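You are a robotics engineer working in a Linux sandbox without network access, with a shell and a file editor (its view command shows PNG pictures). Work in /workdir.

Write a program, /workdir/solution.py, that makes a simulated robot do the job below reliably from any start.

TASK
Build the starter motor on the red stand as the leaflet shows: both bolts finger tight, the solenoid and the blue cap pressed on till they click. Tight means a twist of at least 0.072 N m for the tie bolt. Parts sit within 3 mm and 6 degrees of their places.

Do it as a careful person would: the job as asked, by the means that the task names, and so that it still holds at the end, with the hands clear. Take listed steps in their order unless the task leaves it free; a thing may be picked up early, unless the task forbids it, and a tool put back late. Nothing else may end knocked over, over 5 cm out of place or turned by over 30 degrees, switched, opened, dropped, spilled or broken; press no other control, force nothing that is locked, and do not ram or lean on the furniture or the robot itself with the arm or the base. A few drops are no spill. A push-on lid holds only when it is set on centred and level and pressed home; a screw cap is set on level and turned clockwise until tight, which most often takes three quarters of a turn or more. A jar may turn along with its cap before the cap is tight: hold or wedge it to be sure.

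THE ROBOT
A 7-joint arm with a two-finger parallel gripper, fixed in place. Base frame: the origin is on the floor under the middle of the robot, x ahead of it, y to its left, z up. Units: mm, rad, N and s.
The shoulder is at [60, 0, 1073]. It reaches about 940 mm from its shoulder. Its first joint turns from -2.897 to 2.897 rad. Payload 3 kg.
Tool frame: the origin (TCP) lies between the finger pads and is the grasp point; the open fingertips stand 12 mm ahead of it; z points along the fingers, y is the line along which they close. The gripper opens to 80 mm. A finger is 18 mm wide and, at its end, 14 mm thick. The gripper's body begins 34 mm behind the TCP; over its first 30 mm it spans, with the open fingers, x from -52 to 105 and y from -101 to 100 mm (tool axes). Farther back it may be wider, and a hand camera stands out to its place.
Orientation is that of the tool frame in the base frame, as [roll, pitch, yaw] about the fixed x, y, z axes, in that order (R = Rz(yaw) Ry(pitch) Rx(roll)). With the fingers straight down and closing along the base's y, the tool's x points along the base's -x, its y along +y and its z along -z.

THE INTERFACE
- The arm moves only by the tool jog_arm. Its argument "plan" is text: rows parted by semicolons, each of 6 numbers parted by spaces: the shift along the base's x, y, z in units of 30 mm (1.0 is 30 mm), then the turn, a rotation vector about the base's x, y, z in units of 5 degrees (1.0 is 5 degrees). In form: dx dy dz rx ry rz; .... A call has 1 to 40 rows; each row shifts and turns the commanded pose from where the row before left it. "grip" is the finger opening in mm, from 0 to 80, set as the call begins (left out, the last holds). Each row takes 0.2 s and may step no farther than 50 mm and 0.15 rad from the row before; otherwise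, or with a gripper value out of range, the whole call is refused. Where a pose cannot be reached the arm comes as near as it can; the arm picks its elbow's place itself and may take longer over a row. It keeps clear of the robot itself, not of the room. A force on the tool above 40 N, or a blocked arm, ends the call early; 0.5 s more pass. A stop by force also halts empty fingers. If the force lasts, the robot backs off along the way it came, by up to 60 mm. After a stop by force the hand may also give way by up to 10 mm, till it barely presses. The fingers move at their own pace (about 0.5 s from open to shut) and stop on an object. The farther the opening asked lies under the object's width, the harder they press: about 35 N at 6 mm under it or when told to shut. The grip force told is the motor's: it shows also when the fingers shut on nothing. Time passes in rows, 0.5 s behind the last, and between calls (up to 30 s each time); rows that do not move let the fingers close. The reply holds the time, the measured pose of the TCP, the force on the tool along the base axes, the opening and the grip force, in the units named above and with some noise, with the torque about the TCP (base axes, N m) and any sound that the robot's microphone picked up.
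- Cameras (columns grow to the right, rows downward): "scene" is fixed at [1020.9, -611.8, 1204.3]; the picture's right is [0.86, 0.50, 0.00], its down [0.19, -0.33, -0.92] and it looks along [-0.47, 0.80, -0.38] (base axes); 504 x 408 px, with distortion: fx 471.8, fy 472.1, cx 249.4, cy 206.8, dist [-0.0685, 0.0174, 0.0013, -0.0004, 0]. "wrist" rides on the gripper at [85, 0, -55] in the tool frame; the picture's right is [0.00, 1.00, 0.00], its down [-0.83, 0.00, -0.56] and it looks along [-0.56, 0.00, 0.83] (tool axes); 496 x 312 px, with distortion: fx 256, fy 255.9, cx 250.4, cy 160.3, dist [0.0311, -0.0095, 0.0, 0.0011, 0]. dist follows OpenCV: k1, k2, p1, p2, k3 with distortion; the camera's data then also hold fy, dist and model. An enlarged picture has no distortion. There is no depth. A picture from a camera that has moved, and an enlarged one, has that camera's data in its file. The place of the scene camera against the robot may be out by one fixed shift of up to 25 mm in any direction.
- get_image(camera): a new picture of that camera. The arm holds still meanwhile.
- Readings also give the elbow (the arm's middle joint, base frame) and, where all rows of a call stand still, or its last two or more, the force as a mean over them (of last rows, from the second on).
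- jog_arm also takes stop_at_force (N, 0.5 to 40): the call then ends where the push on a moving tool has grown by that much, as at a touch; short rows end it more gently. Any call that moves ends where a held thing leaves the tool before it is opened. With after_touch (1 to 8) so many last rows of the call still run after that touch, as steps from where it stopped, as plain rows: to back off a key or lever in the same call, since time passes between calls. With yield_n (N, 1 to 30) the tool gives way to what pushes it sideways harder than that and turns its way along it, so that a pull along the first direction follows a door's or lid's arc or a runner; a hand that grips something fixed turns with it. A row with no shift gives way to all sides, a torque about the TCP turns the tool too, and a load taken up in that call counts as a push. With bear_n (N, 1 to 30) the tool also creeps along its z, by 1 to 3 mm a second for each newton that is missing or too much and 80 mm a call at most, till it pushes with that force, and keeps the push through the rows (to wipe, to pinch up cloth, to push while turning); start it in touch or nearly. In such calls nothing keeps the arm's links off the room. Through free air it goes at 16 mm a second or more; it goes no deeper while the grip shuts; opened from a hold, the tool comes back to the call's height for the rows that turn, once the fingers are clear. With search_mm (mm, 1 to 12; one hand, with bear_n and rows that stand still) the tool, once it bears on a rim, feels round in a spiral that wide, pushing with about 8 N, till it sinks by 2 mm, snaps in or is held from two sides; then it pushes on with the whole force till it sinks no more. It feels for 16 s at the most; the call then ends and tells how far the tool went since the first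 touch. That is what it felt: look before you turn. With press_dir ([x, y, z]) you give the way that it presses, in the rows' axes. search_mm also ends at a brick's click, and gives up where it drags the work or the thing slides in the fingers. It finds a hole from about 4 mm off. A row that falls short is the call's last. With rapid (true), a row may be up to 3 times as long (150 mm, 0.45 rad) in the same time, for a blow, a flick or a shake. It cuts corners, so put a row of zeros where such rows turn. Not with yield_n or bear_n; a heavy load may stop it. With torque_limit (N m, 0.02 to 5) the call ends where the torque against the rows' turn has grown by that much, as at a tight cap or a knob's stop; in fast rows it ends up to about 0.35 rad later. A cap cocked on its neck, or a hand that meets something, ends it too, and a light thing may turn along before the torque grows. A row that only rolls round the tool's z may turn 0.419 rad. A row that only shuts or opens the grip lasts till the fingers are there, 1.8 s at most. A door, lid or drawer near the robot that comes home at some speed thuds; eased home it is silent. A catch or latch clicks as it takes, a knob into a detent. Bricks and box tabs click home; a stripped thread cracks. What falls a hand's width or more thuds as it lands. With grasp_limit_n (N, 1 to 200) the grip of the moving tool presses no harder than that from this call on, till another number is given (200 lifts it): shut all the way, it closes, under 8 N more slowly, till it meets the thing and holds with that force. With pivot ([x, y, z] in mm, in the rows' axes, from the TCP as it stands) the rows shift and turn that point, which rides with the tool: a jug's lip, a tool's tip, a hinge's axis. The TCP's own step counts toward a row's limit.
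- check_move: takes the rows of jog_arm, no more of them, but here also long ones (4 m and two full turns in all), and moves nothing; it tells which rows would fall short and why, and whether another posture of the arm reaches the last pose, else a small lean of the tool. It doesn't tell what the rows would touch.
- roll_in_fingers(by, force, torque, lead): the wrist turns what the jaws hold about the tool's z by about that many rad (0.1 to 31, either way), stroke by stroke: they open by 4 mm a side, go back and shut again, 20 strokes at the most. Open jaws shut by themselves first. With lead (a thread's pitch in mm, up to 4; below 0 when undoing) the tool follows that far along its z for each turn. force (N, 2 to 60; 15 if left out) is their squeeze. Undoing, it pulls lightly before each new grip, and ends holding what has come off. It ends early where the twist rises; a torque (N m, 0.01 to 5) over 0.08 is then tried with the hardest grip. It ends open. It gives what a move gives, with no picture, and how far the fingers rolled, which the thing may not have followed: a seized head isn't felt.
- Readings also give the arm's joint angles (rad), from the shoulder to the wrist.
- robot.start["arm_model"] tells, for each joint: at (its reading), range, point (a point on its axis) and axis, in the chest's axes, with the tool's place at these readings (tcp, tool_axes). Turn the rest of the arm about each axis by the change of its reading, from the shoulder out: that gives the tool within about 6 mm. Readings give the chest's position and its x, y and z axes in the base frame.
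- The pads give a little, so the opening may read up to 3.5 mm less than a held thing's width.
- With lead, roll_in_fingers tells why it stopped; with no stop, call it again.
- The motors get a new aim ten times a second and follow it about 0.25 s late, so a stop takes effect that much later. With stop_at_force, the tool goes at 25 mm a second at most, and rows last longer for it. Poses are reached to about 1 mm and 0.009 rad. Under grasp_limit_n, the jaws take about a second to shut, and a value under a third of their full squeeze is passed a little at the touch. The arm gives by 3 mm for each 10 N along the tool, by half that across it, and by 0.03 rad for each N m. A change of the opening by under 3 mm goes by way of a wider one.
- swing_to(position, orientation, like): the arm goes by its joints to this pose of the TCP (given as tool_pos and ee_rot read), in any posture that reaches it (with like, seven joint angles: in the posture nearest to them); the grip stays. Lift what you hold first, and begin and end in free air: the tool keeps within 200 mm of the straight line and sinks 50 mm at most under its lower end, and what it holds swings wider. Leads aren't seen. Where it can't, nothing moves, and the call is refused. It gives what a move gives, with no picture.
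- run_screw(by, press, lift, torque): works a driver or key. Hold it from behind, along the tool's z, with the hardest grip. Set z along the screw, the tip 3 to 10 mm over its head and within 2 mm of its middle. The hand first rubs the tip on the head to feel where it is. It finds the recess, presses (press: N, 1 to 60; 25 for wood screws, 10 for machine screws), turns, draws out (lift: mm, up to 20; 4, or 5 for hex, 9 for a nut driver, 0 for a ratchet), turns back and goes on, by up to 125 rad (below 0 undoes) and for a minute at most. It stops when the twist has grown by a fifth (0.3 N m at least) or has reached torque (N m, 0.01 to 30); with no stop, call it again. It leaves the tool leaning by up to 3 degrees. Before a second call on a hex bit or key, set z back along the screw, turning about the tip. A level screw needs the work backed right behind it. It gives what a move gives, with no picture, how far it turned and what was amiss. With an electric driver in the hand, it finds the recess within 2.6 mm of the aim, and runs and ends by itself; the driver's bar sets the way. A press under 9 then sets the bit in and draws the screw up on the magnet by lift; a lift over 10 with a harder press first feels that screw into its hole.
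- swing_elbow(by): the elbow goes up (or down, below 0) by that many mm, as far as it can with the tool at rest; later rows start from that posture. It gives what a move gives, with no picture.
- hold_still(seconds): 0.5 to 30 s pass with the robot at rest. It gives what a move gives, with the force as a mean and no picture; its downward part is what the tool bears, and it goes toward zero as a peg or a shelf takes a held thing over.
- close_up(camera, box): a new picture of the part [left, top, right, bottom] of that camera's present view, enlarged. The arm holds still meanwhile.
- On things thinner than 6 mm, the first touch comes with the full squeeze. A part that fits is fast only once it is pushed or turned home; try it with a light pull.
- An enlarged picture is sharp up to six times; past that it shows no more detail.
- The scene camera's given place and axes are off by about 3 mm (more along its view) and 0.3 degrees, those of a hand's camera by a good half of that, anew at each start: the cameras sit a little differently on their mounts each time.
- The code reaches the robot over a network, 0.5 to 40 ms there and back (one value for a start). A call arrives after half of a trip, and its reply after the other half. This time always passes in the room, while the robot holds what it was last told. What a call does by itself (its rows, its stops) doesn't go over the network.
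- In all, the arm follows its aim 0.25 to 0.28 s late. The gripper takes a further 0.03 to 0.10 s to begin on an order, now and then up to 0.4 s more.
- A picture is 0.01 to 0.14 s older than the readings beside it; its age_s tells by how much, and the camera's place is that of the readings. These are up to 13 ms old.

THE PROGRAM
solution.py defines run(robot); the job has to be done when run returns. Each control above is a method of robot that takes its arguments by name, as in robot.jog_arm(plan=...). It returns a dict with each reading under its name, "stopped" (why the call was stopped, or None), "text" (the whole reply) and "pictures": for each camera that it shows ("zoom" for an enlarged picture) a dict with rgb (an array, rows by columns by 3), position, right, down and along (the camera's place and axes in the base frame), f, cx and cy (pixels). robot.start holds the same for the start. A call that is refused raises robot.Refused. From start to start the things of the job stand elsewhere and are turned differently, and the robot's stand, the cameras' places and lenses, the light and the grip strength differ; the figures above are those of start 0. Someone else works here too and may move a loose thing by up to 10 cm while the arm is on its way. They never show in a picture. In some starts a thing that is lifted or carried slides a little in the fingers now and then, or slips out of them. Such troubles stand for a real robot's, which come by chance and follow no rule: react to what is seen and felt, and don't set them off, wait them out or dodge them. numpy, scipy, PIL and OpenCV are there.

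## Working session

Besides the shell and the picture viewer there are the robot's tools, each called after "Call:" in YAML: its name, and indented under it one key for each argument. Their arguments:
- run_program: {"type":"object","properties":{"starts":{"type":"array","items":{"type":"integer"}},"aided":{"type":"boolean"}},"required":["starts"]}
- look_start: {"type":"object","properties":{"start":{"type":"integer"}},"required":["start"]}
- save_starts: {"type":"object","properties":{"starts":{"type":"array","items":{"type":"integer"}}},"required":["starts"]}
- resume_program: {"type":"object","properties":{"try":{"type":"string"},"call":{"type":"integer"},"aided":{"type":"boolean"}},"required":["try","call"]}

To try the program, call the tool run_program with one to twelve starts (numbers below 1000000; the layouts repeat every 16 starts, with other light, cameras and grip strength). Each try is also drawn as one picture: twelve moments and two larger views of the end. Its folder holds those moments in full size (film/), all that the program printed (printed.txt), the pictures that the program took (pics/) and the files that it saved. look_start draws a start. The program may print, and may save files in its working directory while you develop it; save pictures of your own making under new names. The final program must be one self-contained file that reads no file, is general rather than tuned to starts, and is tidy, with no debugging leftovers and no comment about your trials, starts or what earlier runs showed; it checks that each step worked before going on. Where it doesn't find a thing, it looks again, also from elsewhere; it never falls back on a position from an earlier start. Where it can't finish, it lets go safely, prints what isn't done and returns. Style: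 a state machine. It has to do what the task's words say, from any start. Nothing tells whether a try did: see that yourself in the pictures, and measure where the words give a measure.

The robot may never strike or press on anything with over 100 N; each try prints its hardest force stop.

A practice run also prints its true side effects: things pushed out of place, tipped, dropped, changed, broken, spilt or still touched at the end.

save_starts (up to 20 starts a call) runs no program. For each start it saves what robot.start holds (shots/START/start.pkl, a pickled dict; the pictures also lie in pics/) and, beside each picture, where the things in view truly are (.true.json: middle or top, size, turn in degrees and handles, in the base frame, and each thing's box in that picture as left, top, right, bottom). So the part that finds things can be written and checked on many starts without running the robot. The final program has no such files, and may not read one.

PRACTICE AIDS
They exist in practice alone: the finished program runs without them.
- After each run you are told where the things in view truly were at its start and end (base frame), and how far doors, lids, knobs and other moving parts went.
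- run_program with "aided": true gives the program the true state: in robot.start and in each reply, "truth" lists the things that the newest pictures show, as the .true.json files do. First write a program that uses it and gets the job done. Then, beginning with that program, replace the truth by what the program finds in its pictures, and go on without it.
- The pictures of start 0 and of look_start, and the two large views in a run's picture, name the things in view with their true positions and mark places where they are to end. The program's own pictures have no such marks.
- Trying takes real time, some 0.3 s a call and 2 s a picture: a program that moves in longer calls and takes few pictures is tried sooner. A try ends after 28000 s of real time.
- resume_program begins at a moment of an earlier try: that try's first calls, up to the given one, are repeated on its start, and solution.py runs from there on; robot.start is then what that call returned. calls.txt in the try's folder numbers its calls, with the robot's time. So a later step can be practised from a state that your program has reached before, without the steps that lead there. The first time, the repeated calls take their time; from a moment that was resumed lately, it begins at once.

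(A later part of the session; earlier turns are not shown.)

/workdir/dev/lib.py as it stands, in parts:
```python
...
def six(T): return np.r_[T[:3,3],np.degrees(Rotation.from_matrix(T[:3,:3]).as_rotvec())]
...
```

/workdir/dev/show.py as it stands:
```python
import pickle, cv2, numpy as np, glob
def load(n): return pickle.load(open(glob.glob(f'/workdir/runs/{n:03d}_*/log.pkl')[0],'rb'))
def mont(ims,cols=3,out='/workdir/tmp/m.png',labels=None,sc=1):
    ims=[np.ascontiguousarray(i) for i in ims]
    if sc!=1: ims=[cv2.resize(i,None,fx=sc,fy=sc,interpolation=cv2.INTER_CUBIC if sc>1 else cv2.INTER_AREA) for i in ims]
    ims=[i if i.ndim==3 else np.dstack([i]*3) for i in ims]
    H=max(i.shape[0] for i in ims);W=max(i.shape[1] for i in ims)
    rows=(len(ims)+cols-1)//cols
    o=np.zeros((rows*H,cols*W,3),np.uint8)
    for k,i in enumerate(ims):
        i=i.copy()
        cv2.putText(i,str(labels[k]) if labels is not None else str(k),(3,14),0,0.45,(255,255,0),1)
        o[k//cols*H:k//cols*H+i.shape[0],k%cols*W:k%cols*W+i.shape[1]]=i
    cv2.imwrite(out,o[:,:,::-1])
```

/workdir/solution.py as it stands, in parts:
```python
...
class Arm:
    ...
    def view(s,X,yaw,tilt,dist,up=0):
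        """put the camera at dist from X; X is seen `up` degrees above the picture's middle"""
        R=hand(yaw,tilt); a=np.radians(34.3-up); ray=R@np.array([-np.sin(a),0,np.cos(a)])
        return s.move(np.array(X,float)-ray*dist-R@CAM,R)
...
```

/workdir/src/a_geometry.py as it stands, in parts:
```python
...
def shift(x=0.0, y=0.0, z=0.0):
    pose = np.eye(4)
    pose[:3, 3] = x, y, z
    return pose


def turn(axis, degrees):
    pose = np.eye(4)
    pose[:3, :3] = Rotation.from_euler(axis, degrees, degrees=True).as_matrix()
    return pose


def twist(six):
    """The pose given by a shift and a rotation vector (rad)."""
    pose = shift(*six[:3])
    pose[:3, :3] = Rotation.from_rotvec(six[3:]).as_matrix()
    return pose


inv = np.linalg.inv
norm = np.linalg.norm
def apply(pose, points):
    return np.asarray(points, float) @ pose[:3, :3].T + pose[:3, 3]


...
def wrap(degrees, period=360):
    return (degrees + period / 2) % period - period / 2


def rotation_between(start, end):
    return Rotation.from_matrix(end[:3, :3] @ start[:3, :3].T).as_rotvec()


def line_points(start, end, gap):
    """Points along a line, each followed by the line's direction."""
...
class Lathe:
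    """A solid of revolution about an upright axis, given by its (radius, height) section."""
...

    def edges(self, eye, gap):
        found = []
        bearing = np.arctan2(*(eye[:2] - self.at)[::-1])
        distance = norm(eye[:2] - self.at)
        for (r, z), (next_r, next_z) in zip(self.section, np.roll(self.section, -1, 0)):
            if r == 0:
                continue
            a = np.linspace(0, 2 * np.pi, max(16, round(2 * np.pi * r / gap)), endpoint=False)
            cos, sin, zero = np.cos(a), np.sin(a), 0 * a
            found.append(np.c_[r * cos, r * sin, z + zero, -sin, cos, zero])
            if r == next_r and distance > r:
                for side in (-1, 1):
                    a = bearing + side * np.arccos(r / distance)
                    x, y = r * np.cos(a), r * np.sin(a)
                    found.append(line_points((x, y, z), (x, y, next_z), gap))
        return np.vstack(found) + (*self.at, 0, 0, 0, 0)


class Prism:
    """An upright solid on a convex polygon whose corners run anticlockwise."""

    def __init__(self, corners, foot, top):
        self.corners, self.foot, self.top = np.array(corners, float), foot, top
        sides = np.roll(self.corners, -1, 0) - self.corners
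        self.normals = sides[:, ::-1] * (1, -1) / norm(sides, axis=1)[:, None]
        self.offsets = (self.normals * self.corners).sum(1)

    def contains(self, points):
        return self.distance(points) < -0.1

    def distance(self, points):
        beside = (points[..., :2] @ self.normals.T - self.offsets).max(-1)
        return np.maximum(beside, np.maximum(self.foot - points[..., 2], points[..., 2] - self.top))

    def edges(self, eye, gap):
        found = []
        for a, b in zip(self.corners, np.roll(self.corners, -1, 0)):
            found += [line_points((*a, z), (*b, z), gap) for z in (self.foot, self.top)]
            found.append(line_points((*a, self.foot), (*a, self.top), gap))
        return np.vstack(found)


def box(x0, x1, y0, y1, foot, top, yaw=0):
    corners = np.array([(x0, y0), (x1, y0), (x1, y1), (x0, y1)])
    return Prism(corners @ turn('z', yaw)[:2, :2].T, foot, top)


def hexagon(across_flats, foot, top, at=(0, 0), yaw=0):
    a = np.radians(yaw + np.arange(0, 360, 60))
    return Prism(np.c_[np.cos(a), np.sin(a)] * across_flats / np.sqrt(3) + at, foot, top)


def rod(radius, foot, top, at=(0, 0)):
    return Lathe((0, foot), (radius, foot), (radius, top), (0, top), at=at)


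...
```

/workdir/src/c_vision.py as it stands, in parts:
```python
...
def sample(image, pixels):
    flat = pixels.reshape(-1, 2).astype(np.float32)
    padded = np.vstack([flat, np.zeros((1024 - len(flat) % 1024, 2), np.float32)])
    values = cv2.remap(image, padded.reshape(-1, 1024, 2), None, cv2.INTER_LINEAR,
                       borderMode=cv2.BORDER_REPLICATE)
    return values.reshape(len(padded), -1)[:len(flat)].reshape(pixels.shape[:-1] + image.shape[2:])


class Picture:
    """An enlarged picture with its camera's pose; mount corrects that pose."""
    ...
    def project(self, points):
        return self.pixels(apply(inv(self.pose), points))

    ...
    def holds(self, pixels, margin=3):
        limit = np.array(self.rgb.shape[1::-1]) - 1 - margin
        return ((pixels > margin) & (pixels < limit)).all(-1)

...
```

View /workdir/tmp/m.png

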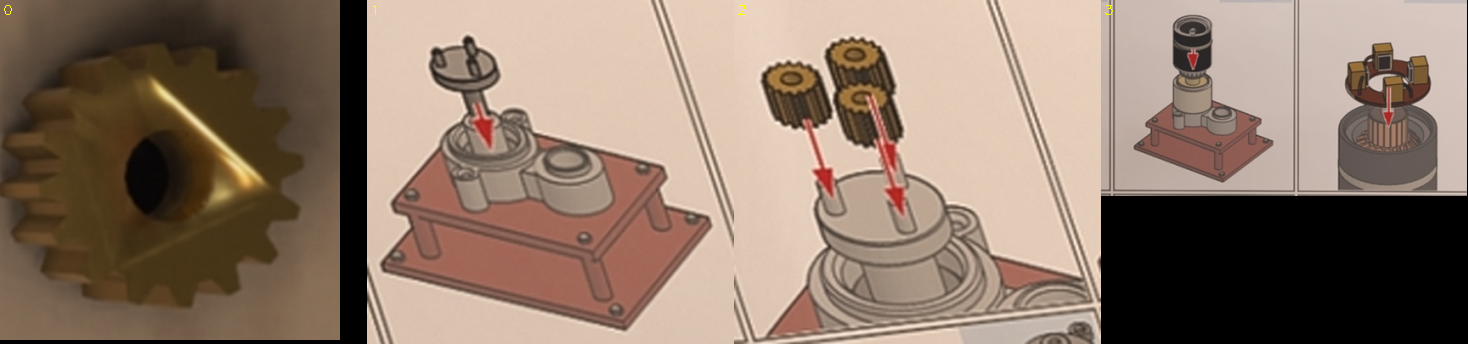

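```bash
cd /workdir/src; python3 - <<'E'
s=open('a_geometry.py').read()
s=s.replace('''    def edges(self, eye, gap):
        found = []
        bearing''','''    def distance(self, points):
        """The distance from the cylinder that encloses the solid."""
        beside = norm(points[..., :2] - self.at, axis=-1) - self.radius
        return np.maximum(beside, np.maximum(self.foot - points[..., 2], points[..., 2] - self.top))

    def edges(self, eye, gap):
        found = []
        bearing''')
s=s.replace('''class Prism:''','''class Cog(Lathe):
    """A spur gear with a bore."""

    def __init__(self, teeth, bore, root, tip, height):
        super().__init__((bore, 0), (root + 0.1, 0), (root + 0.1, height), (bore, height))
        self.radius, self.bore = tip, rod(bore, 0, height)
        a = (np.arange(teeth)[:, None] + (-0.33, -0.15, 0.15, 0.33)).ravel() * 2 * np.pi / teeth
        self.corners = np.c_[np.cos(a), np.sin(a)] * np.tile((root, tip, tip, root), teeth)[:, None]

    def edges(self, eye, gap):
        found = [self.bore.edges(eye, gap)]
        for a, b in zip(self.corners, np.roll(self.corners, -1, 0)):
            found += [line_points((*a, z), (*b, z), gap) for z in (self.foot, self.top)]
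        return np.vstack(found)


class Prism:''')
open('a_geometry.py','w').write(s)
E
cat > b_parts.py <<'E'
# ---------------------------------------------------------------------------- the things

BENCH_HEIGHT = 740      # nominal; the stand's fit gives the true height
SOLENOID_X = 56
LUG_Y = 37
PINS = [tuple(apply(turn('z', a), (14.3, 0, 0))[:2]) for a in (90, 210, 330)]

# The stand's frame: on the bench under the motor's axis, x towards the solenoid.
STAND = [
    Lathe((19.4, 50), (31, 50), (31, 72), (26, 72), (26, 75.8), (24.8, 77), (21.5, 77), (19.4, 74.9)),
    Lathe((11.4, 54.4), (23, 54.4), (23, 72), (15, 72), (15, 75.9), (14, 77), (12.6, 77), (11.4, 75.7),
          at=(SOLENOID_X, 0)),
    *[Lathe((3.3, 50), (8.2, 50), (8.2, 72), (5.6, 72), (3.3, 69.7), at=(0, y)) for y in (-LUG_Y, LUG_Y)],
    box(-48.3, 91, -54.2, 54.2, 44, 49.8)]


@dataclass(eq=False)
class Kind:
    """A kind of part. Its frame lies on its axis, at its foot."""
    name: str
    solids: list
    width: float            # where it is gripped
    tips: float             # the fingertips stay above this height
    entry: float            # this far above its place it begins to engage
    period: float = 0       # it looks the same again after this turn; 0 if it is round
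    keyed: bool = False     # the leaflet shows how it is to be turned
    flats: tuple = ()       # directions along which the fingers must close
    marks: tuple = ()       # circles (radius, height) by which it is told from afar

    @property
    def height(self):
        return max(solid.top for solid in self.solids)

    @property
    def radius(self):
        return max(norm(s.at) + s.radius for s in self.solids if isinstance(s, Lathe))


PINION = Kind(
    'pinion drive',
    [Lathe((0, 18), (18.9, 18), (18.9, 35.8), (17.4, 37.4), (12, 37.4), (12, 59.9), (7.8, 59.9),
           (6.4, 58.3), (6.4, 20), (0, 20))],
    width=24, tips=48.5, entry=47, marks=((12, 60), (7.2, 59), (18.9, 35)))
CARRIER = Kind(
    'planet carrier',
    [Lathe((0, 0), (5.1, 0), (6, 1.1), (6, 46.1), (20.9, 46.1), (20.9, 53.3), (20.2, 54), (0, 54)),
     *[Lathe((0, 54), (3, 54), (3, 63.8), (1.9, 64.9), (0, 64.9), at=pin) for pin in PINS]],
    width=42, tips=41.5, entry=47, period=120, keyed=True, marks=((20.9, 53),))
PLANET = Kind(
    'planet gear', [Cog(17, 3.3, 7.4, 8.8, 12)],
    width=17.5, tips=2, entry=11, period=360 / 17, marks=((8.3, 12), (8.5, 2), (3.3, 12)))
RING = Kind(
    'ring gear',
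    [Lathe((23.8, 0), (30, 0), (30, 39.8), (25.8, 39.8), (25.8, 43.4), (24.9, 44.9), (23.8, 44.9))],
    width=60, tips=22, entry=38, marks=((30, 40), (23.8, 45), (25.8, 41)))
DISC = Kind(
    'bearing disc',
    [Lathe((5.6, 0), (23.3, 0), (23.3, 2), (11, 2), (11, 13), (6.9, 13), (5.6, 11.5))],
    width=22, tips=7.8, entry=7, marks=((23.3, 2), (11, 13), (6.2, 12)))
ARMATURE = Kind(
    'armature',
    [Lathe((0, 30.3), (20.9, 30.3), (20.9, 66), (12, 75), (12, 92), (4, 92), (4, 108), (3, 109), (0, 109))],
    width=24, tips=77.5, entry=25)
YOKE = Kind(
    'field yoke',
    [Lathe((21.9, 0), (29.9, 0), (29.9, 39.2), (29.9, 45.2), (29.9, 67.8), (27.3, 67.8), (26.3, 66.8),
           (26.3, 63), (21.9, 63))],
    width=60, tips=54, entry=96, marks=((29.9, 68), (26.6, 67), (21.9, 63)))
BRUSHES = Kind(
    'brush ring',
    [Lathe((12.55, 0.2), (25.85, 0.2), (25.85, 2.9), (12.55, 2.9)),
     *[box(14.5, 23.5, -5, 5, 3, 16, yaw) for yaw in (45, 135, 225, 315)]],
    width=47, tips=6.5, entry=33, period=90, keyed=True, flats=(45, 135), marks=((25.9, 2), (12.5, 3)))
BRACKET = Kind(
    'rear bracket',
    [Lathe((4.25, 0), (30, 0), (30, 16.3), (28.5, 18), (11, 18), (11, 27.8), (10, 29), (4.25, 29)),
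     *[Lathe((3.4, 11.4), (7.8, 11.4), (7.8, 17.7), (4.7, 17.7), (3.4, 16.4), at=(0, y))
       for y in (-LUG_Y, LUG_Y)]],
    width=22, tips=19.3, entry=28, period=180, keyed=True, marks=((30, 16), (10.7, 28), (4.3, 29)))
BOLT = Kind(
    'tie bolt',
    [Lathe((0, 0), (2.45, 0), (2.45, 136), (6, 136), (6, 137.1), (0, 137.1)), hexagon(10, 137, 146, yaw=30)],
    width=10, tips=138, entry=137, period=60, flats=(0, 60, 120))
CORE = Kind(
    'solenoid core',
    [Lathe((0, 0), (10.2, 0), (11, 0.8), (11, 7.5), (11, 10.4), (11, 42.5), (9.7, 44), (3, 44), (3, 54.7),
           (1.9, 56), (0, 56))],
    width=22, tips=26, entry=23, marks=((10.8, 43), (3, 55), (11, 1)))
SPRING = Kind(
    'return spring', [Lathe((4.4, 0.5), (5.8, 0.5), (5.8, 20), (4.4, 20))],
    width=12, tips=4, entry=12)
CAN = Kind(
    'solenoid can',
    [Lathe((0, 0), (21.9, 0), (21.9, 56.2), (20.8, 56.7), (20.8, 66), (20.3, 67), (0, 67)),
     *[solid for y in (-11, 11) for solid in (rod(3.3, 71, 82, (0, y)), hexagon(11, 67, 71, (0, y), 90))]],
    width=44, tips=37, entry=48, period=180, keyed=True, marks=((20.8, 67), (21.9, 56), (21.9, 0)))
CAP = Kind(
    'blue cap', [Lathe((0, 0), (13.4, 0), (13.4, 12.8), (12.5, 14), (0, 14))],
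    width=27, tips=2, entry=11, marks=((13.2, 13.5),))


E
cat > d_arm.py <<'E'
# ---------------------------------------------------------------------------- the arm

SHOULDER = np.array([60.0, 0.0, 1073.0])
FINGERS_DOWN = np.diag([-1.0, 1.0, -1.0, 1.0])
CAMERA_SQUINT = 34.3    # between the fingers and the hand camera's axis
PAD_MIDDLE = 3          # ahead of the TCP


def attitude(heading, tilt=0.0):
    """The hand with its camera facing the heading and its fingers tilted that way from plumb."""
    return turn('z', heading) @ turn('y', -tilt) @ FINGERS_DOWN


def bearing_of(point):
    return np.degrees(np.arctan2(point[1] - SHOULDER[1], point[0] - SHOULDER[0]))


def heading_of(hand):
    """The hand's heading, counted so that the last joint's stop is never crossed."""
    middle = bearing_of(hand[:3, 3]) + 45
    return middle + wrap(np.degrees(np.arctan2(-hand[0, 1], hand[1, 1])) - middle)


def reach_left(hand):
    """How much farther the arm could stretch at this pose; below 0 where it cannot get there."""
    if not -100 < heading_of(hand) - bearing_of(hand[:3, 3]) < 190:
        return -100
    way = apply(hand, (0, 0, -207)) - SHOULDER
    along = way @ hand[:3, 2]
    stretch = np.hypot(along, np.sqrt(way @ way - along ** 2) - 88)
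    return min(708 - stretch, stretch - 230)


def finger_boxes(opening):
    inner = opening / 2
    return [box(-half, half, inner + near, inner + far, back, front, yaw)
            for half, near, far, back, front in ((9, 0, 14.5, -7, 12), (10.5, 7, 21, -16, -7),
                                                 (10.5, 12, 27, -34, -16))
            for yaw in (0, 180)]


class Arm:
    """Moves the hand. It keeps track of the pose aimed at, which the arm meets only roughly."""

    def __init__(self, robot):
        self.robot = robot
        self.aim, self.samples = None, 0
        self.note(robot.hold_still(seconds=0.5), disturbed=True)

    def note(self, reply, disturbed=False):
        self.reply = reply
        self.pose = shift(*reply['tool_pos']) @ turn('xyz', np.degrees(reply['ee_rot']))
        self.force = np.array(reply['ft_force'])
        self.opening = reply['gripper_width']
        if disturbed or reply['stopped'] or norm(self.pose[:3, 3] - self.aim[:3, 3]) > 15:
            self.aim, self.samples = self.pose.copy(), 0
        elif norm(self.force) < 5:
            self.samples = min(self.samples + 1, 12)
            error = np.r_[self.pose[:3, 3] - self.aim[:3, 3], rotation_between(self.aim, self.pose)]
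            self.aim = self.stepped(self.aim, error / self.samples)
        return reply

    @staticmethod
    def stepped(pose, row):
        result = twist(row) @ pose
        result[:3, 3] = pose[:3, 3] + row[:3]
        return result

    def follow(self, poses, **options):
        """Runs through the poses, a row each. Returns why it stopped early, if it did."""
        for first in range(0, len(poses), 40):
            rows = []
            for pose in poses[first:first + 40]:
                rows.append(np.r_[(pose[:3, 3] - self.aim[:3, 3]) / 30,
                                  np.degrees(rotation_between(self.aim, pose)) / 5])
                self.aim = pose
            plan = '; '.join(' '.join(f'{value:.5f}' for value in row) for row in rows)
            if self.note(self.robot.jog_arm(plan=plan, **options))['stopped']:
                break
        return self.reply['stopped']

    def path(self, goal, step=35.0):
        """Poses along the straight line to the goal, eased at both ends if the steps are long."""
        start = self.aim
        swing = heading_of(goal) - heading_of(start)
        way = goal[:3, 3] - start[:3, 3]
        rest = rotation_between(start, turn('z', -swing) @ goal)
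        count = int(max(norm(way) / step, (abs(np.radians(swing)) + norm(rest)) / 0.11)) + 1
        speeds = np.r_[0.3, 0.7, np.ones(count - 1), 0.7, 0.3] if step > 10 and count > 1 else np.ones(count)
        poses = []
        for share in np.cumsum(speeds) / speeds.sum():
            pose = turn('z', swing * share) @ twist(np.r_[0, 0, 0, rest * share]) @ start
            pose[:3, 3] = start[:3, 3] + way * share
            poses.append(pose)
        return poses

    def move(self, goal, step=35.0, **options):
        return self.follow(self.path(goal, step), **options)

    def rise(self, by, step=35.0, **options):
        return self.move(shift(z=by) @ self.aim, step, **options)

    def grip(self, opening, **options):
        self.follow([self.aim] * 2, grip=float(np.clip(opening, 0, 80)), **options)

    def feel(self, seconds=0.5):
        self.note(self.robot.hold_still(seconds=seconds))
        return self.force


class HandCamera:
    def __init__(self, robot, arm):
        self.robot, self.arm = robot, arm
        self.whole = Picture(robot.get_image(camera='wrist')['pictures']['wrist'])
        self.on_hand = inv(arm.pose) @ self.whole.told
        self.mount = np.eye(4)

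    def shoot(self, points, most=6.0):
        """An enlarged picture that just holds the points, as far as they are in view."""
        size = np.array(self.whole.rgb.shape[1::-1], float)
        in_camera = apply(inv(self.arm.pose @ self.on_hand @ self.mount), np.reshape(points, (-1, 3)))
        pixels = np.clip(self.whole.pixels(in_camera), 0, size)
        extent = size * np.clip((np.ptp(pixels, axis=0) / size).max() * 1.03, 1 / most, 0.98)
        corner = np.clip((pixels.min(0) + pixels.max(0) - extent) / 2, 0, size - extent)
        reply = self.robot.close_up(camera='wrist', box=[round(v) for v in (*corner, *(corner + extent))])
        fingers = (finger_boxes(self.arm.opening), self.arm.pose)
        return Picture(reply['pictures']['zoom'], self.mount, [fingers])

    def viewpoint(self, target, heading, slant, distance, off_axis=8):
        """The hand's pose from which the target is seen at this slant from plumb."""
        hand = attitude(heading, slant + off_axis - CAMERA_SQUINT)
        eye = np.asarray(target) - attitude(heading, slant)[:3, 2] * distance
        return shift(*(eye - apply(hand, self.on_hand[:3, 3]))) @ hand


E
cat > ../dev/build.sh <<'E'
#!/bin/bash
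# build.sh [tail file]: joins the sources (and a development tail) into solution.py
cd /workdir; cat src/[a-z]_*.py $@ > solution.py; python3 -m py_compile solution.py
E
chmod +x ../dev/build.sh
cat > ../dev/t_collect.py <<'E'
import pickle,time
def run(robot):
    arm=Arm(robot); cam=HandCamera(robot,arm); log=[]; truth=list(robot.start['truth'])
    cu=robot.close_up
    class R:
        def close_up(s,**k):
            r=cu(**k); p=dict(r['pictures']['zoom']); p.update(tag=tag,hand=arm.pose,w=arm.opening); log.append(p)
            for t in r['truth']:
                if not any(u['name']==t['name'] and norm(np.array(u['centre'])-t['centre'])<3 for u in truth): truth.append(t)
            return r
    cam.robot=R()
    def polar(b,r,z): return np.r_[SHOULDER[:2]+r*np.array([np.cos(np.radians(b)),np.sin(np.radians(b))]),z]
    def station(b):
        g=cam.viewpoint(polar(b,590,740),b,14,465,0); s=arm.move(g)
        if s or norm(arm.pose[:3,3]-g[:3,3])>2: print('short',b,s)
    arm.rise(max(1,1100-arm.pose[2,3]))
    tag='wide'
    for b in (-25,25,75):
        station(b); cam.shoot([polar(b,590,740)],1.0/0.98)
    bo=[x for x in truth if x['name']=='tie bolt']; c=np.mean([x['centre'] for x in bo],0)
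    S=shift(c[0],c[1],740)@turn('z',bo[0]['yaw'])@shift(205,-65.5,0); b0=bearing_of(S[:3,3])
    tag='survey'
    for b in b0+np.arange(84,-85,-14):
        T=[polar(b,r,740) for r in (410,600,820)]
        T=[t for t in T if -620<apply(inv(S),t)[0]<720 and abs(apply(inv(S),t)[1])<360]
        if T: station(b)
        for t in T: cam.shoot([t],2.5)
    tag='cal'
    c=apply(S,(20,0,65))
    for h,sl,d in ((0,15,300),(-80,25,200),(0,50,280),(0,25,160),(80,25,200),(165,15,200)):
        g=cam.viewpoint(c,b0+h,sl,d); s=arm.move(g)
        if s or norm(arm.pose[:3,3]-g[:3,3])>2: print('short',h,s,reach_left(g))
        cam.shoot(apply(S,list(itertools.product((-36,84),(-50,50),(60,77)))) if d<300 else [c],6 if d<300 else 1.7)
    pickle.dump(dict(log=log,truth=truth,S=S),open('log.pkl','wb'))
    print(len(truth),len(log))
E
../dev/build.sh dev/t_collect.py
```

```text
(no output)
```

Call:
run_program:
  starts: [0,2,3,4,6,7,12,13]
  aided: true

```text
start 0: the program ran to its end; ended at 56 s after 55 calls; force stops 0; side effects: none; picture: runs/008_start0/film.png
truly, at the start (base frame, mm): pinion drive middle [521.0, 564.0, 770.0], turned 33.0 degrees; planet carrier middle [702.0, 354.0, 772.0], turned 89.0 degrees; planet gear middle [311.0, 397.0, 746.0], turned -3.0 degrees; planet gear middle [369.0, 411.0, 746.0], turned -31.0 degrees; planet gear middle [597.0, 437.0, 746.0], turned 140.0 degrees; ring gear middle [549.0, 135.0, 762.0], turned -98.0 degrees; bearing disc middle [843.0, 70.0, 746.0], turned 44.0 degrees; rewound armature middle [441.0, 540.0, 822.0], turned -45.0 degrees; field yoke middle [927.0, -75.0, 774.0], turned -42.0 degrees; brush ring middle [774.0, -116.0, 748.0], turned -85.0 degrees; rear bracket middle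 [660.0, -25.0, 754.0], turned 113.0 degrees; solenoid core middle [571.0, -1.0, 768.0], turned 48.0 degrees; return spring middle [449.0, 456.0, 802.0], turned -57.0 degrees; tie bolt middle [482.0, 502.0, 818.0], turned -45.0 degrees; tie bolt middle [516.0, 468.0, 818.0], turned -45.0 degrees; solenoid can middle [709.0, 171.0, 781.0], turned -82.0 degrees
truly, at the end (base frame, mm): pinion drive middle [521.0, 564.0, 770.0], turned 33.0 degrees; planet carrier middle [702.0, 354.0, 772.0], turned 89.0 degrees; planet gear middle [311.0, 397.0, 746.0], turned -3.0 degrees; planet gear middle [369.0, 411.0, 746.0], turned -31.0 degrees; planet gear middle [597.0, 437.0, 746.0], turned 140.0 degrees; ring gear middle [549.0, 135.0, 762.0], turned -98.0 degrees; bearing disc middle [843.0, 70.0, 746.0], turned 44.0 degrees; rewound armature middle [441.0, 540.0, 822.0], turned -45.0 degrees; field yoke middle [927.0, -75.0, 774.0], turned -42.0 degrees; brush ring middle [774.0, -116.0, 748.0], turned -85.0 degrees; rear bracket middle [660.0, -25.0, 754.0], turned 113.0 degrees; solenoid core middle [571.0, -1.0, 768.0], turned 48.0 degrees; return spring middle [449.0, 456.0, 802.0], turned -57.0 degrees; tie bolt middle [482.0, 502.0, 818.0], turned -45.0 degrees; tie bolt middle [516.0, 468.0, 818.0], turned -45.0 degrees; solenoid can middle [709.0, 171.0, 781.0], turned -82.0 degrees
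short 75 None
16 33

start 2: the program ran to its end; ended at 53 s after 51 calls; force stops 0; side effects: none; picture: runs/008_start2/film.png
truly, at the start (base frame, mm): pinion drive middle [318.0, 823.0, 770.0], turned 123.0 degrees; planet carrier middle [321.0, 536.0, 772.0], turned -86.0 degrees; planet gear middle [183.0, 550.0, 746.0], turned -83.0 degrees; ring gear middle [745.0, 205.0, 762.0], turned -45.0 degrees; bearing disc middle [559.0, 244.0, 746.0], turned -137.0 degrees; rewound armature middle [300.0, 752.0, 822.0], turned -45.0 degrees; field yoke middle [501.0, 653.0, 774.0], turned 109.0 degrees; brush ring middle [722.0, 481.0, 748.0], turned -54.0 degrees; rear bracket middle [594.0, 328.0, 754.0], turned -133.0 degrees; solenoid core middle [562.0, 558.0, 768.0], turned -165.0 degrees; return spring middle [339.0, 654.0, 802.0], turned -41.0 degrees; tie bolt middle [340.0, 714.0, 818.0], turned -45.0 degrees; tie bolt middle [374.0, 680.0, 818.0], turned -45.0 degrees; solenoid can middle [686.0, 270.0, 781.0], turned -129.0 degrees; dust cap middle [641.0, 493.0, 747.0], turned 20.0 degrees
truly, at the end (base frame, mm): pinion drive middle [318.0, 823.0, 770.0], turned 123.0 degrees; planet carrier middle [321.0, 536.0, 772.0], turned -86.0 degrees; planet gear middle [183.0, 550.0, 746.0], turned -83.0 degrees; planet gear middle [421.0, 622.0, 746.0], turned 137.0 degrees; ring gear middle [745.0, 205.0, 762.0], turned -45.0 degrees; bearing disc middle [559.0, 244.0, 746.0], turned -137.0 degrees; rewound armature middle [300.0, 752.0, 822.0], turned -45.0 degrees; field yoke middle [501.0, 653.0, 774.0], turned 109.0 degrees; brush ring middle [722.0, 481.0, 748.0], turned -54.0 degrees; rear bracket middle [594.0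, 328.0, 754.0], turned -133.0 degrees; solenoid core middle [562.0, 558.0, 768.0], turned -165.0 degrees; return spring middle [339.0, 654.0, 802.0], turned -41.0 degrees; tie bolt middle [340.0, 714.0, 818.0], turned -45.0 degrees; tie bolt middle [374.0, 680.0, 818.0], turned -45.0 degrees; solenoid can middle [686.0, 270.0, 781.0], turned -129.0 degrees; dust cap middle [641.0, 493.0, 747.0], turned 20.0 degrees
short -25 None
short 9.963177170707532 None
18 31

start 3: the program ran to its end; ended at 57 s after 54 calls; force stops 0; side effects: none; picture: runs/008_start3/film.png
truly, at the start (base frame, mm): pinion drive middle [481.0, 631.0, 770.0], turned 116.0 degrees; planet carrier middle [353.0, 402.0, 772.0], turned 96.0 degrees; planet gear middle [288.0, 515.0, 746.0], turned 59.0 degrees; planet gear middle [344.0, 480.0, 746.0], turned -13.0 degrees; planet gear middle [238.0, 531.0, 746.0], turned 47.0 degrees; ring gear middle [459.0, 328.0, 762.0], turned 19.0 degrees; bearing disc middle [787.0, 332.0, 746.0], turned 79.0 degrees; rewound armature middle [335.0, 717.0, 822.0], turned -45.0 degrees; field yoke middle [705.0, 411.0, 774.0], turned 107.0 degrees; brush ring middle [723.0, 36.0, 748.0], turned 132.0 degrees; rear bracket middle [585.0, 573.0, 754.0], turned -86.0 degrees; solenoid core middle [563.0, 309.0, 768.0], turned -146.0 degrees; return spring middle [368.0, 642.0, 802.0], turned -33.0 degrees; tie bolt middle [376.0, 679.0, 818.0], turned -45.0 degrees; tie bolt middle [410.0, 645.0, 818.0], turned -45.0 degrees; solenoid can middle [688.0, 152.0, 781.0], turned 114.0 degrees
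truly, at the end (base frame, mm): pinion drive middle [481.0, 631.0, 770.0], turned 116.0 degrees; planet carrier middle [353.0, 402.0, 772.0], turned 96.0 degrees; planet gear middle [288.0, 515.0, 746.0], turned 59.0 degrees; planet gear middle [344.0, 480.0, 746.0], turned -13.0 degrees; planet gear middle [238.0, 531.0, 746.0], turned 47.0 degrees; ring gear middle [459.0, 328.0, 762.0], turned 19.0 degrees; bearing disc middle [787.0, 332.0, 746.0], turned 79.0 degrees; rewound armature middle [335.0, 717.0, 822.0], turned -45.0 degrees; field yoke middle [705.0, 411.0, 774.0], turned 107.0 degrees; brush ring middle [723.0, 36.0, 748.0], turned 132.0 degrees; rear bracket middle [585.0, 573.0, 754.0], turned -86.0 degrees; solenoid core middle [563.0, 309.0, 768.0], turned -146.0 degrees; return spring middle [368.0, 642.0, 802.0], turned -33.0 degrees; tie bolt middle [376.0, 679.0, 818.0], turned -45.0 degrees; tie bolt middle [410.0, 645.0, 818.0], turned -45.0 degrees; solenoid can middle [688.0, 152.0, 781.0], turned 114.0 degrees
short 89.48022306265864 None
short 19.48022306265863 None
short -8.51977693734137 None
16 33

start 4: the program ran to its end; ended at 58 s after 59 calls; force stops 0; side effects: none; picture: runs/008_start4/film.png
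truly, at the start (base frame, mm): pinion drive middle [279.0, 438.0, 770.0], turned 33.0 degrees; planet carrier middle [109.0, 668.0, 772.0], turned -124.0 degrees; planet gear middle [192.0, 336.0, 746.0], turned 162.0 degrees; planet gear middle [457.0, 586.0, 746.0], turned 75.0 degrees; planet gear middle [242.0, 394.0, 746.0], turned 163.0 degrees; ring gear middle [555.0, 389.0, 762.0], turned 144.0 degrees; bearing disc middle [485.0, 235.0, 746.0], turned 152.0 degrees; rewound armature middle [229.0, 682.0, 822.0], turned -45.0 degrees; field yoke middle [519.0, 477.0, 774.0], turned -45.0 degrees; brush ring middle [626.0, 46.0, 748.0], turned 52.0 degrees; rear bracket middle [320.0, 257.0, 754.0], turned -49.0 degrees; solenoid core middle [522.0, 309.0, 768.0], turned 20.0 degrees; return spring middle [255.0, 595.0, 802.0], turned -68.0 degrees; tie bolt middle [270.0, 643.0, 818.0], turned -45.0 degrees; tie bolt middle [303.0, 610.0, 818.0], turned -45.0 degrees; solenoid can middle [516.0, 112.0, 781.0], turned -178.0 degrees
truly, at the end (base frame, mm): pinion drive middle [279.0, 438.0, 770.0], turned 33.0 degrees; planet carrier middle [109.0, 668.0, 772.0], turned -124.0 degrees; planet gear middle [192.0, 336.0, 746.0], turned 162.0 degrees; planet gear middle [457.0, 586.0, 746.0], turned 75.0 degrees; planet gear middle [242.0, 394.0, 746.0], turned 163.0 degrees; ring gear middle [555.0, 389.0, 762.0], turned 144.0 degrees; bearing disc middle [485.0, 235.0, 746.0], turned 152.0 degrees; rewound armature middle [229.0, 682.0, 822.0], turned -45.0 degrees; field yoke middle [519.0, 477.0, 774.0], turned -45.0 degrees; brush ring middle [626.0, 46.0, 748.0], turned 52.0 degrees; rear bracket middle [320.0, 257.0, 754.0], turned -49.0 degrees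; solenoid core middle [522.0, 309.0, 768.0], turned 20.0 degrees; return spring middle [255.0, 595.0, 802.0], turned -68.0 degrees; tie bolt middle [270.0, 643.0, 818.0], turned -45.0 degrees; tie bolt middle [303.0, 610.0, 818.0], turned -45.0 degrees; solenoid can middle [516.0, 112.0, 781.0], turned -178.0 degrees
short 0 None 188.23999543339562
16 37

start 6: the program ran to its end; ended at 56 s after 57 calls; force stops 1, the hardest at 40 N; side effects: none; picture: runs/008_start6/film.png
truly, at the start (base frame, mm): pinion drive middle [629.0, 257.0, 770.0], turned 146.0 degrees; planet carrier middle [651.0, -198.0, 772.0], turned -148.0 degrees; planet gear middle [569.0, 251.0, 746.0], turned -93.0 degrees; planet gear middle [553.0, -158.0, 746.0], turned 93.0 degrees; planet gear middle [834.0, -20.0, 746.0], turned -6.0 degrees; ring gear middle [511.0, -398.0, 762.0], turned 23.0 degrees; bearing disc middle [696.0, -530.0, 746.0], turned 164.0 degrees; rewound armature middle [744.0, 220.0, 822.0], turned -90.0 degrees; field yoke middle [766.0, -228.0, 774.0], turned 38.0 degrees; brush ring middle [706.0, -362.0, 748.0], turned -149.0 degrees; rear bracket middle [823.0, -437.0, 754.0], turned 166.0 degrees; solenoid core middle [559.0, -217.0, 768.0], turned 17.0 degrees; return spring middle [705.0, 120.0, 802.0], turned -82.0 degrees; tie bolt middle [746.0, 164.0, 818.0], turned -90.0 degrees; tie bolt middle [746.0, 116.0, 818.0], turned -90.0 degrees; solenoid can middle [610.0, -522.0, 781.0], turned 53.0 degrees
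truly, at the end (base frame, mm): pinion drive middle [629.0, 257.0, 770.0], turned 146.0 degrees; planet carrier middle [651.0, -198.0, 772.0], turned -148.0 degrees; planet gear middle [569.0, 251.0, 746.0], turned -93.0 degrees; planet gear middle [553.0, -158.0, 746.0], turned 93.0 degrees; planet gear middle [834.0, -20.0, 746.0], turned -6.0 degrees; ring gear middle [511.0, -398.0, 762.0], turned 23.0 degrees; bearing disc middle [696.0, -530.0, 746.0], turned 164.0 degrees; rewound armature middle [744.0, 220.0, 822.0], turned -90.0 degrees; field yoke middle [766.0, -228.0, 774.0], turned 38.0 degrees; brush ring middle [706.0, -362.0, 748.0], turned -149.0 degrees; rear bracket middle [823.0, -437.0, 754.0], turned 166.0 degrees; solenoid core middle [559.0, -217.0, 768.0], turned 17.0 degrees; return spring middle [705.0, 120.0, 802.0], turned -82.0 degrees; tie bolt middle [746.0, 164.0, 818.0], turned -90.0 degrees; tie bolt middle [746.0, 116.0, 818.0], turned -90.0 degrees; solenoid can middle [610.0, -522.0, 781.0], turned 53.0 degrees
short -25 None
short 25 None
short 75 stopped in row 16: the force on the tool passed its limit at 40 N (the readings are from after the stop); the commanded pose is now the measured one
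short 50.01983540733137 None
short 36.01983540733137 None
short -5.9801645926686255 None
short -19.980164592668626 None
short -47.98016459266863 None
short -61.98016459266863 None
16 35

start 7: the program ran to its end; ended at 56 s after 54 calls; force stops 0; side effects: none; picture: runs/008_start7/film.png
truly, at the start (base frame, mm): pinion drive middle [182.0, 517.0, 770.0], turned -2.0 degrees; planet carrier middle [413.0, 752.0, 772.0], turned 170.0 degrees; planet gear middle [168.0, 611.0, 746.0], turned 85.0 degrees; planet gear middle [556.0, 629.0, 746.0], turned 163.0 degrees; planet gear middle [337.0, 599.0, 746.0], turned -46.0 degrees; ring gear middle [537.0, 334.0, 762.0], turned 3.0 degrees; bearing disc middle [649.0, 256.0, 746.0], turned -95.0 degrees; rewound armature middle [264.0, 788.0, 822.0], turned -45.0 degrees; field yoke middle [398.0, 409.0, 774.0], turned 38.0 degrees; brush ring middle [288.0, 555.0, 748.0], turned -137.0 degrees; rear bracket middle [604.0, 151.0, 754.0], turned -119.0 degrees; solenoid core middle [793.0, 238.0, 768.0], turned 65.0 degrees; return spring middle [293.0, 716.0, 802.0], turned -40.0 degrees; tie bolt middle [305.0, 750.0, 818.0], turned -45.0 degrees; tie bolt middle [339.0, 716.0, 818.0], turned -45.0 degrees; solenoid can middle [677.0, 438.0, 781.0], turned -170.0 degrees
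truly, at the end (base frame, mm): pinion drive middle [182.0, 517.0, 770.0], turned -2.0 degrees; planet carrier middle [413.0, 752.0, 772.0], turned 170.0 degrees; planet gear middle [168.0, 611.0, 746.0], turned 85.0 degrees; planet gear middle [556.0, 629.0, 746.0], turned 163.0 degrees; planet gear middle [337.0, 599.0, 746.0], turned -46.0 degrees; ring gear middle [537.0, 334.0, 762.0], turned 3.0 degrees; bearing disc middle [649.0, 256.0, 746.0], turned -95.0 degrees; rewound armature middle [264.0, 788.0, 822.0], turned -45.0 degrees; field yoke middle [398.0, 409.0, 774.0], turned 38.0 degrees; brush ring middle [288.0, 555.0, 748.0], turned -137.0 degrees; rear bracket middle [604.0, 151.0, 754.0], turned -119.0 degrees; solenoid core middle [793.0, 238.0, 768.0], turned 65.0 degrees; return spring middle [293.0, 716.0, 802.0], turned -40.0 degrees; tie bolt middle [305.0, 750.0, 818.0], turned -45.0 degrees; tie bolt middle [339.0, 716.0, 818.0], turned -45.0 degrees; solenoid can middle [677.0, 438.0, 781.0], turned -170.0 degrees
short 0 None 141.81238516874242
short 0 None 127.69398521133178
16 33

start 12: the program ran to its end; ended at 56 s after 57 calls; force stops 0; side effects: none; picture: runs/008_start12/film.png
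truly, at the start (base frame, mm): pinion drive middle [481.0, 272.0, 770.0], turned 5.0 degrees; planet carrier middle [486.0, 76.0, 772.0], turned -154.0 degrees; planet gear middle [772.0, 150.0, 746.0], turned 122.0 degrees; planet gear middle [570.0, 64.0, 746.0], turned 105.0 degrees; ring gear middle [458.0, -107.0, 762.0], turned -117.0 degrees; bearing disc middle [685.0, -266.0, 746.0], turned 154.0 degrees; rewound armature middle [694.0, 220.0, 822.0], turned -90.0 degrees; field yoke middle [687.0, -361.0, 774.0], turned -171.0 degrees; brush ring middle [718.0, -449.0, 748.0], turned 152.0 degrees; rear bracket middle [530.0, -244.0, 754.0], turned -168.0 degrees; solenoid core middle [526.0, -370.0, 768.0], turned -138.0 degrees; return spring middle [658.0, 157.0, 802.0], turned -83.0 degrees; tie bolt middle [696.0, 165.0, 818.0], turned -90.0 degrees; tie bolt middle [696.0, 117.0, 818.0], turned -90.0 degrees; solenoid can middle [759.0, -82.0, 781.0], turned 84.0 degrees; dust cap middle [715.0, -159.0, 747.0], turned -21.0 degrees
truly, at the end (base frame, mm): pinion drive middle [481.0, 272.0, 770.0], turned 5.0 degrees; planet carrier middle [486.0, 76.0, 772.0], turned -154.0 degrees; planet gear middle [772.0, 150.0, 746.0], turned 122.0 degrees; planet gear middle [570.0, 64.0, 746.0], turned 105.0 degrees; ring gear middle [458.0, -107.0, 762.0], turned -117.0 degrees; bearing disc middle [685.0, -266.0, 746.0], turned 154.0 degrees; rewound armature middle [694.0, 220.0, 822.0], turned -90.0 degrees; field yoke middle [687.0, -361.0, 774.0], turned -171.0 degrees; brush ring middle [718.0, -449.0, 748.0], turned 152.0 degrees; rear bracket middle [530.0, -244.0, 754.0], turned -168.0 degrees; solenoid core middle [526.0, -370.0, 768.0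], turned -138.0 degrees; return spring middle [658.0, 157.0, 802.0], turned -83.0 degrees; tie bolt middle [696.0, 165.0, 818.0], turned -90.0 degrees; tie bolt middle [696.0, 117.0, 818.0], turned -90.0 degrees; solenoid can middle [759.0, -82.0, 781.0], turned 84.0 degrees; dust cap middle [715.0, -159.0, 747.0], turned -21.0 degrees
short 75 None
short 0 None 197.55569331037532
17 35

start 13: the program ran to its end; ended at 58 s after 58 calls; force stops 0; side effects: none; picture: runs/008_start13/film.png
truly, at the start (base frame, mm): pinion drive middle [541.0, 453.0, 770.0], turned -157.0 degrees; planet carrier middle [488.0, 325.0, 778.0], turned 92.0 degrees; planet gear middle [171.0, 437.0, 746.0], turned -108.0 degrees; planet gear middle [420.0, 245.0, 746.0], turned -174.0 degrees; ring gear middle [239.0, 378.0, 762.0], turned 77.0 degrees; bearing disc middle [542.0, 118.0, 746.0], turned 57.0 degrees; rewound armature middle [264.0, 646.0, 822.0], turned -45.0 degrees; field yoke middle [389.0, 525.0, 774.0], turned -65.0 degrees; brush ring middle [782.0, 135.0, 748.0], turned 149.0 degrees; rear bracket middle [637.0, 233.0, 754.0], turned -116.0 degrees; solenoid core middle [497.0, 231.0, 768.0], turned 156.0 degrees; return spring middle [297.0, 532.0, 802.0], turned -61.0 degrees; tie bolt middle [305.0, 608.0, 818.0], turned -45.0 degrees; tie bolt middle [339.0, 574.0, 818.0], turned -45.0 degrees; solenoid can middle [766.0, 254.0, 781.0], turned 64.0 degrees; dust cap middle [668.0, 336.0, 747.0], turned -123.0 degrees
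truly, at the end (base frame, mm): pinion drive middle [541.0, 453.0, 770.0], turned -157.0 degrees; planet carrier middle [488.0, 325.0, 778.0], turned 92.0 degrees; planet gear middle [171.0, 437.0, 746.0], turned -108.0 degrees; planet gear middle [420.0, 245.0, 746.0], turned -174.0 degrees; ring gear middle [239.0, 378.0, 762.0], turned 77.0 degrees; bearing disc middle [542.0, 118.0, 746.0], turned 57.0 degrees; rewound armature middle [264.0, 646.0, 822.0], turned -45.0 degrees; field yoke middle [389.0, 525.0, 774.0], turned -65.0 degrees; brush ring middle [782.0, 135.0, 748.0], turned 149.0 degrees; rear bracket middle [637.0, 233.0, 754.0], turned -116.0 degrees; solenoid core middle [497.0, 231.0, 768.0], turned 156.0 degrees; return spring middle [297.0, 532.0, 802.0], turned -61.0 degrees; tie bolt middle [305.0, 608.0, 818.0], turned -45.0 degrees; tie bolt middle [339.0, 574.0, 818.0], turned -45.0 degrees; solenoid can middle [766.0, 254.0, 781.0], turned 64.0 degrees; dust cap middle [668.0, 336.0, 747.0], turned -123.0 degrees
short 75 None
short 33.94265808317826 None
17 36
```

```bash
cd /workdir/dev; cat >> lib.py <<'E'
def load2(n,s): return pickle.load(open(f'/workdir/runs/{n:03d}_start{s}/log.pkl','rb'))
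def mosaic(P,S,z=0,res=2.0,x=(-620,720),y=(-340,400)):
    X=apply(S,np.stack(np.broadcast_arrays(np.arange(*x,res)[None],np.arange(y[1],y[0],-res)[:,None],z),-1))
    out=np.zeros(X.shape,np.uint8); best=np.full(X.shape[:2],1e9)
    for p in P:
        px=p.project(X); d=norm((px-[248,156])/[248,156],axis=2)+1e10*~p.holds(px)
        m=d<best; best[m]=d[m]; out[m]=sample(cv2.GaussianBlur(p.rgb,(0,0),0.5*res),px)[m]
    return out
E
python3 - <<'E'
from lib import *
ims=[];ss=(0,2,4,6,7,12,13)
for s in ss:
    D=load2(8,s); m=mosaic([Picture(p) for p in D['log'] if p['tag']=='survey'],D['S'])
    m[::50,::5]=(0,255,0); m[::5,10::50]=(0,255,0); ims.append(m)
f=sorted(glob.glob('../runs/008_start6/film/*'))
w=[p for p in load2(8,6)['log'] if p['tag']=='wide'][2]
print(six(w['hand']),f[:4]); ims.append(w['rgb'][::-1,::-1])
mont(ims,2,labels=ss+('wide',))
E
```

```text
[ 215.5   509.4  1108.5    96.44 -131.13   17.58] ['../runs/008_start6/film/00_0s.png', '../runs/008_start6/film/01_6s.png', '../runs/008_start6/film/02_13s.png', '../runs/008_start6/film/03_13s.png']
```

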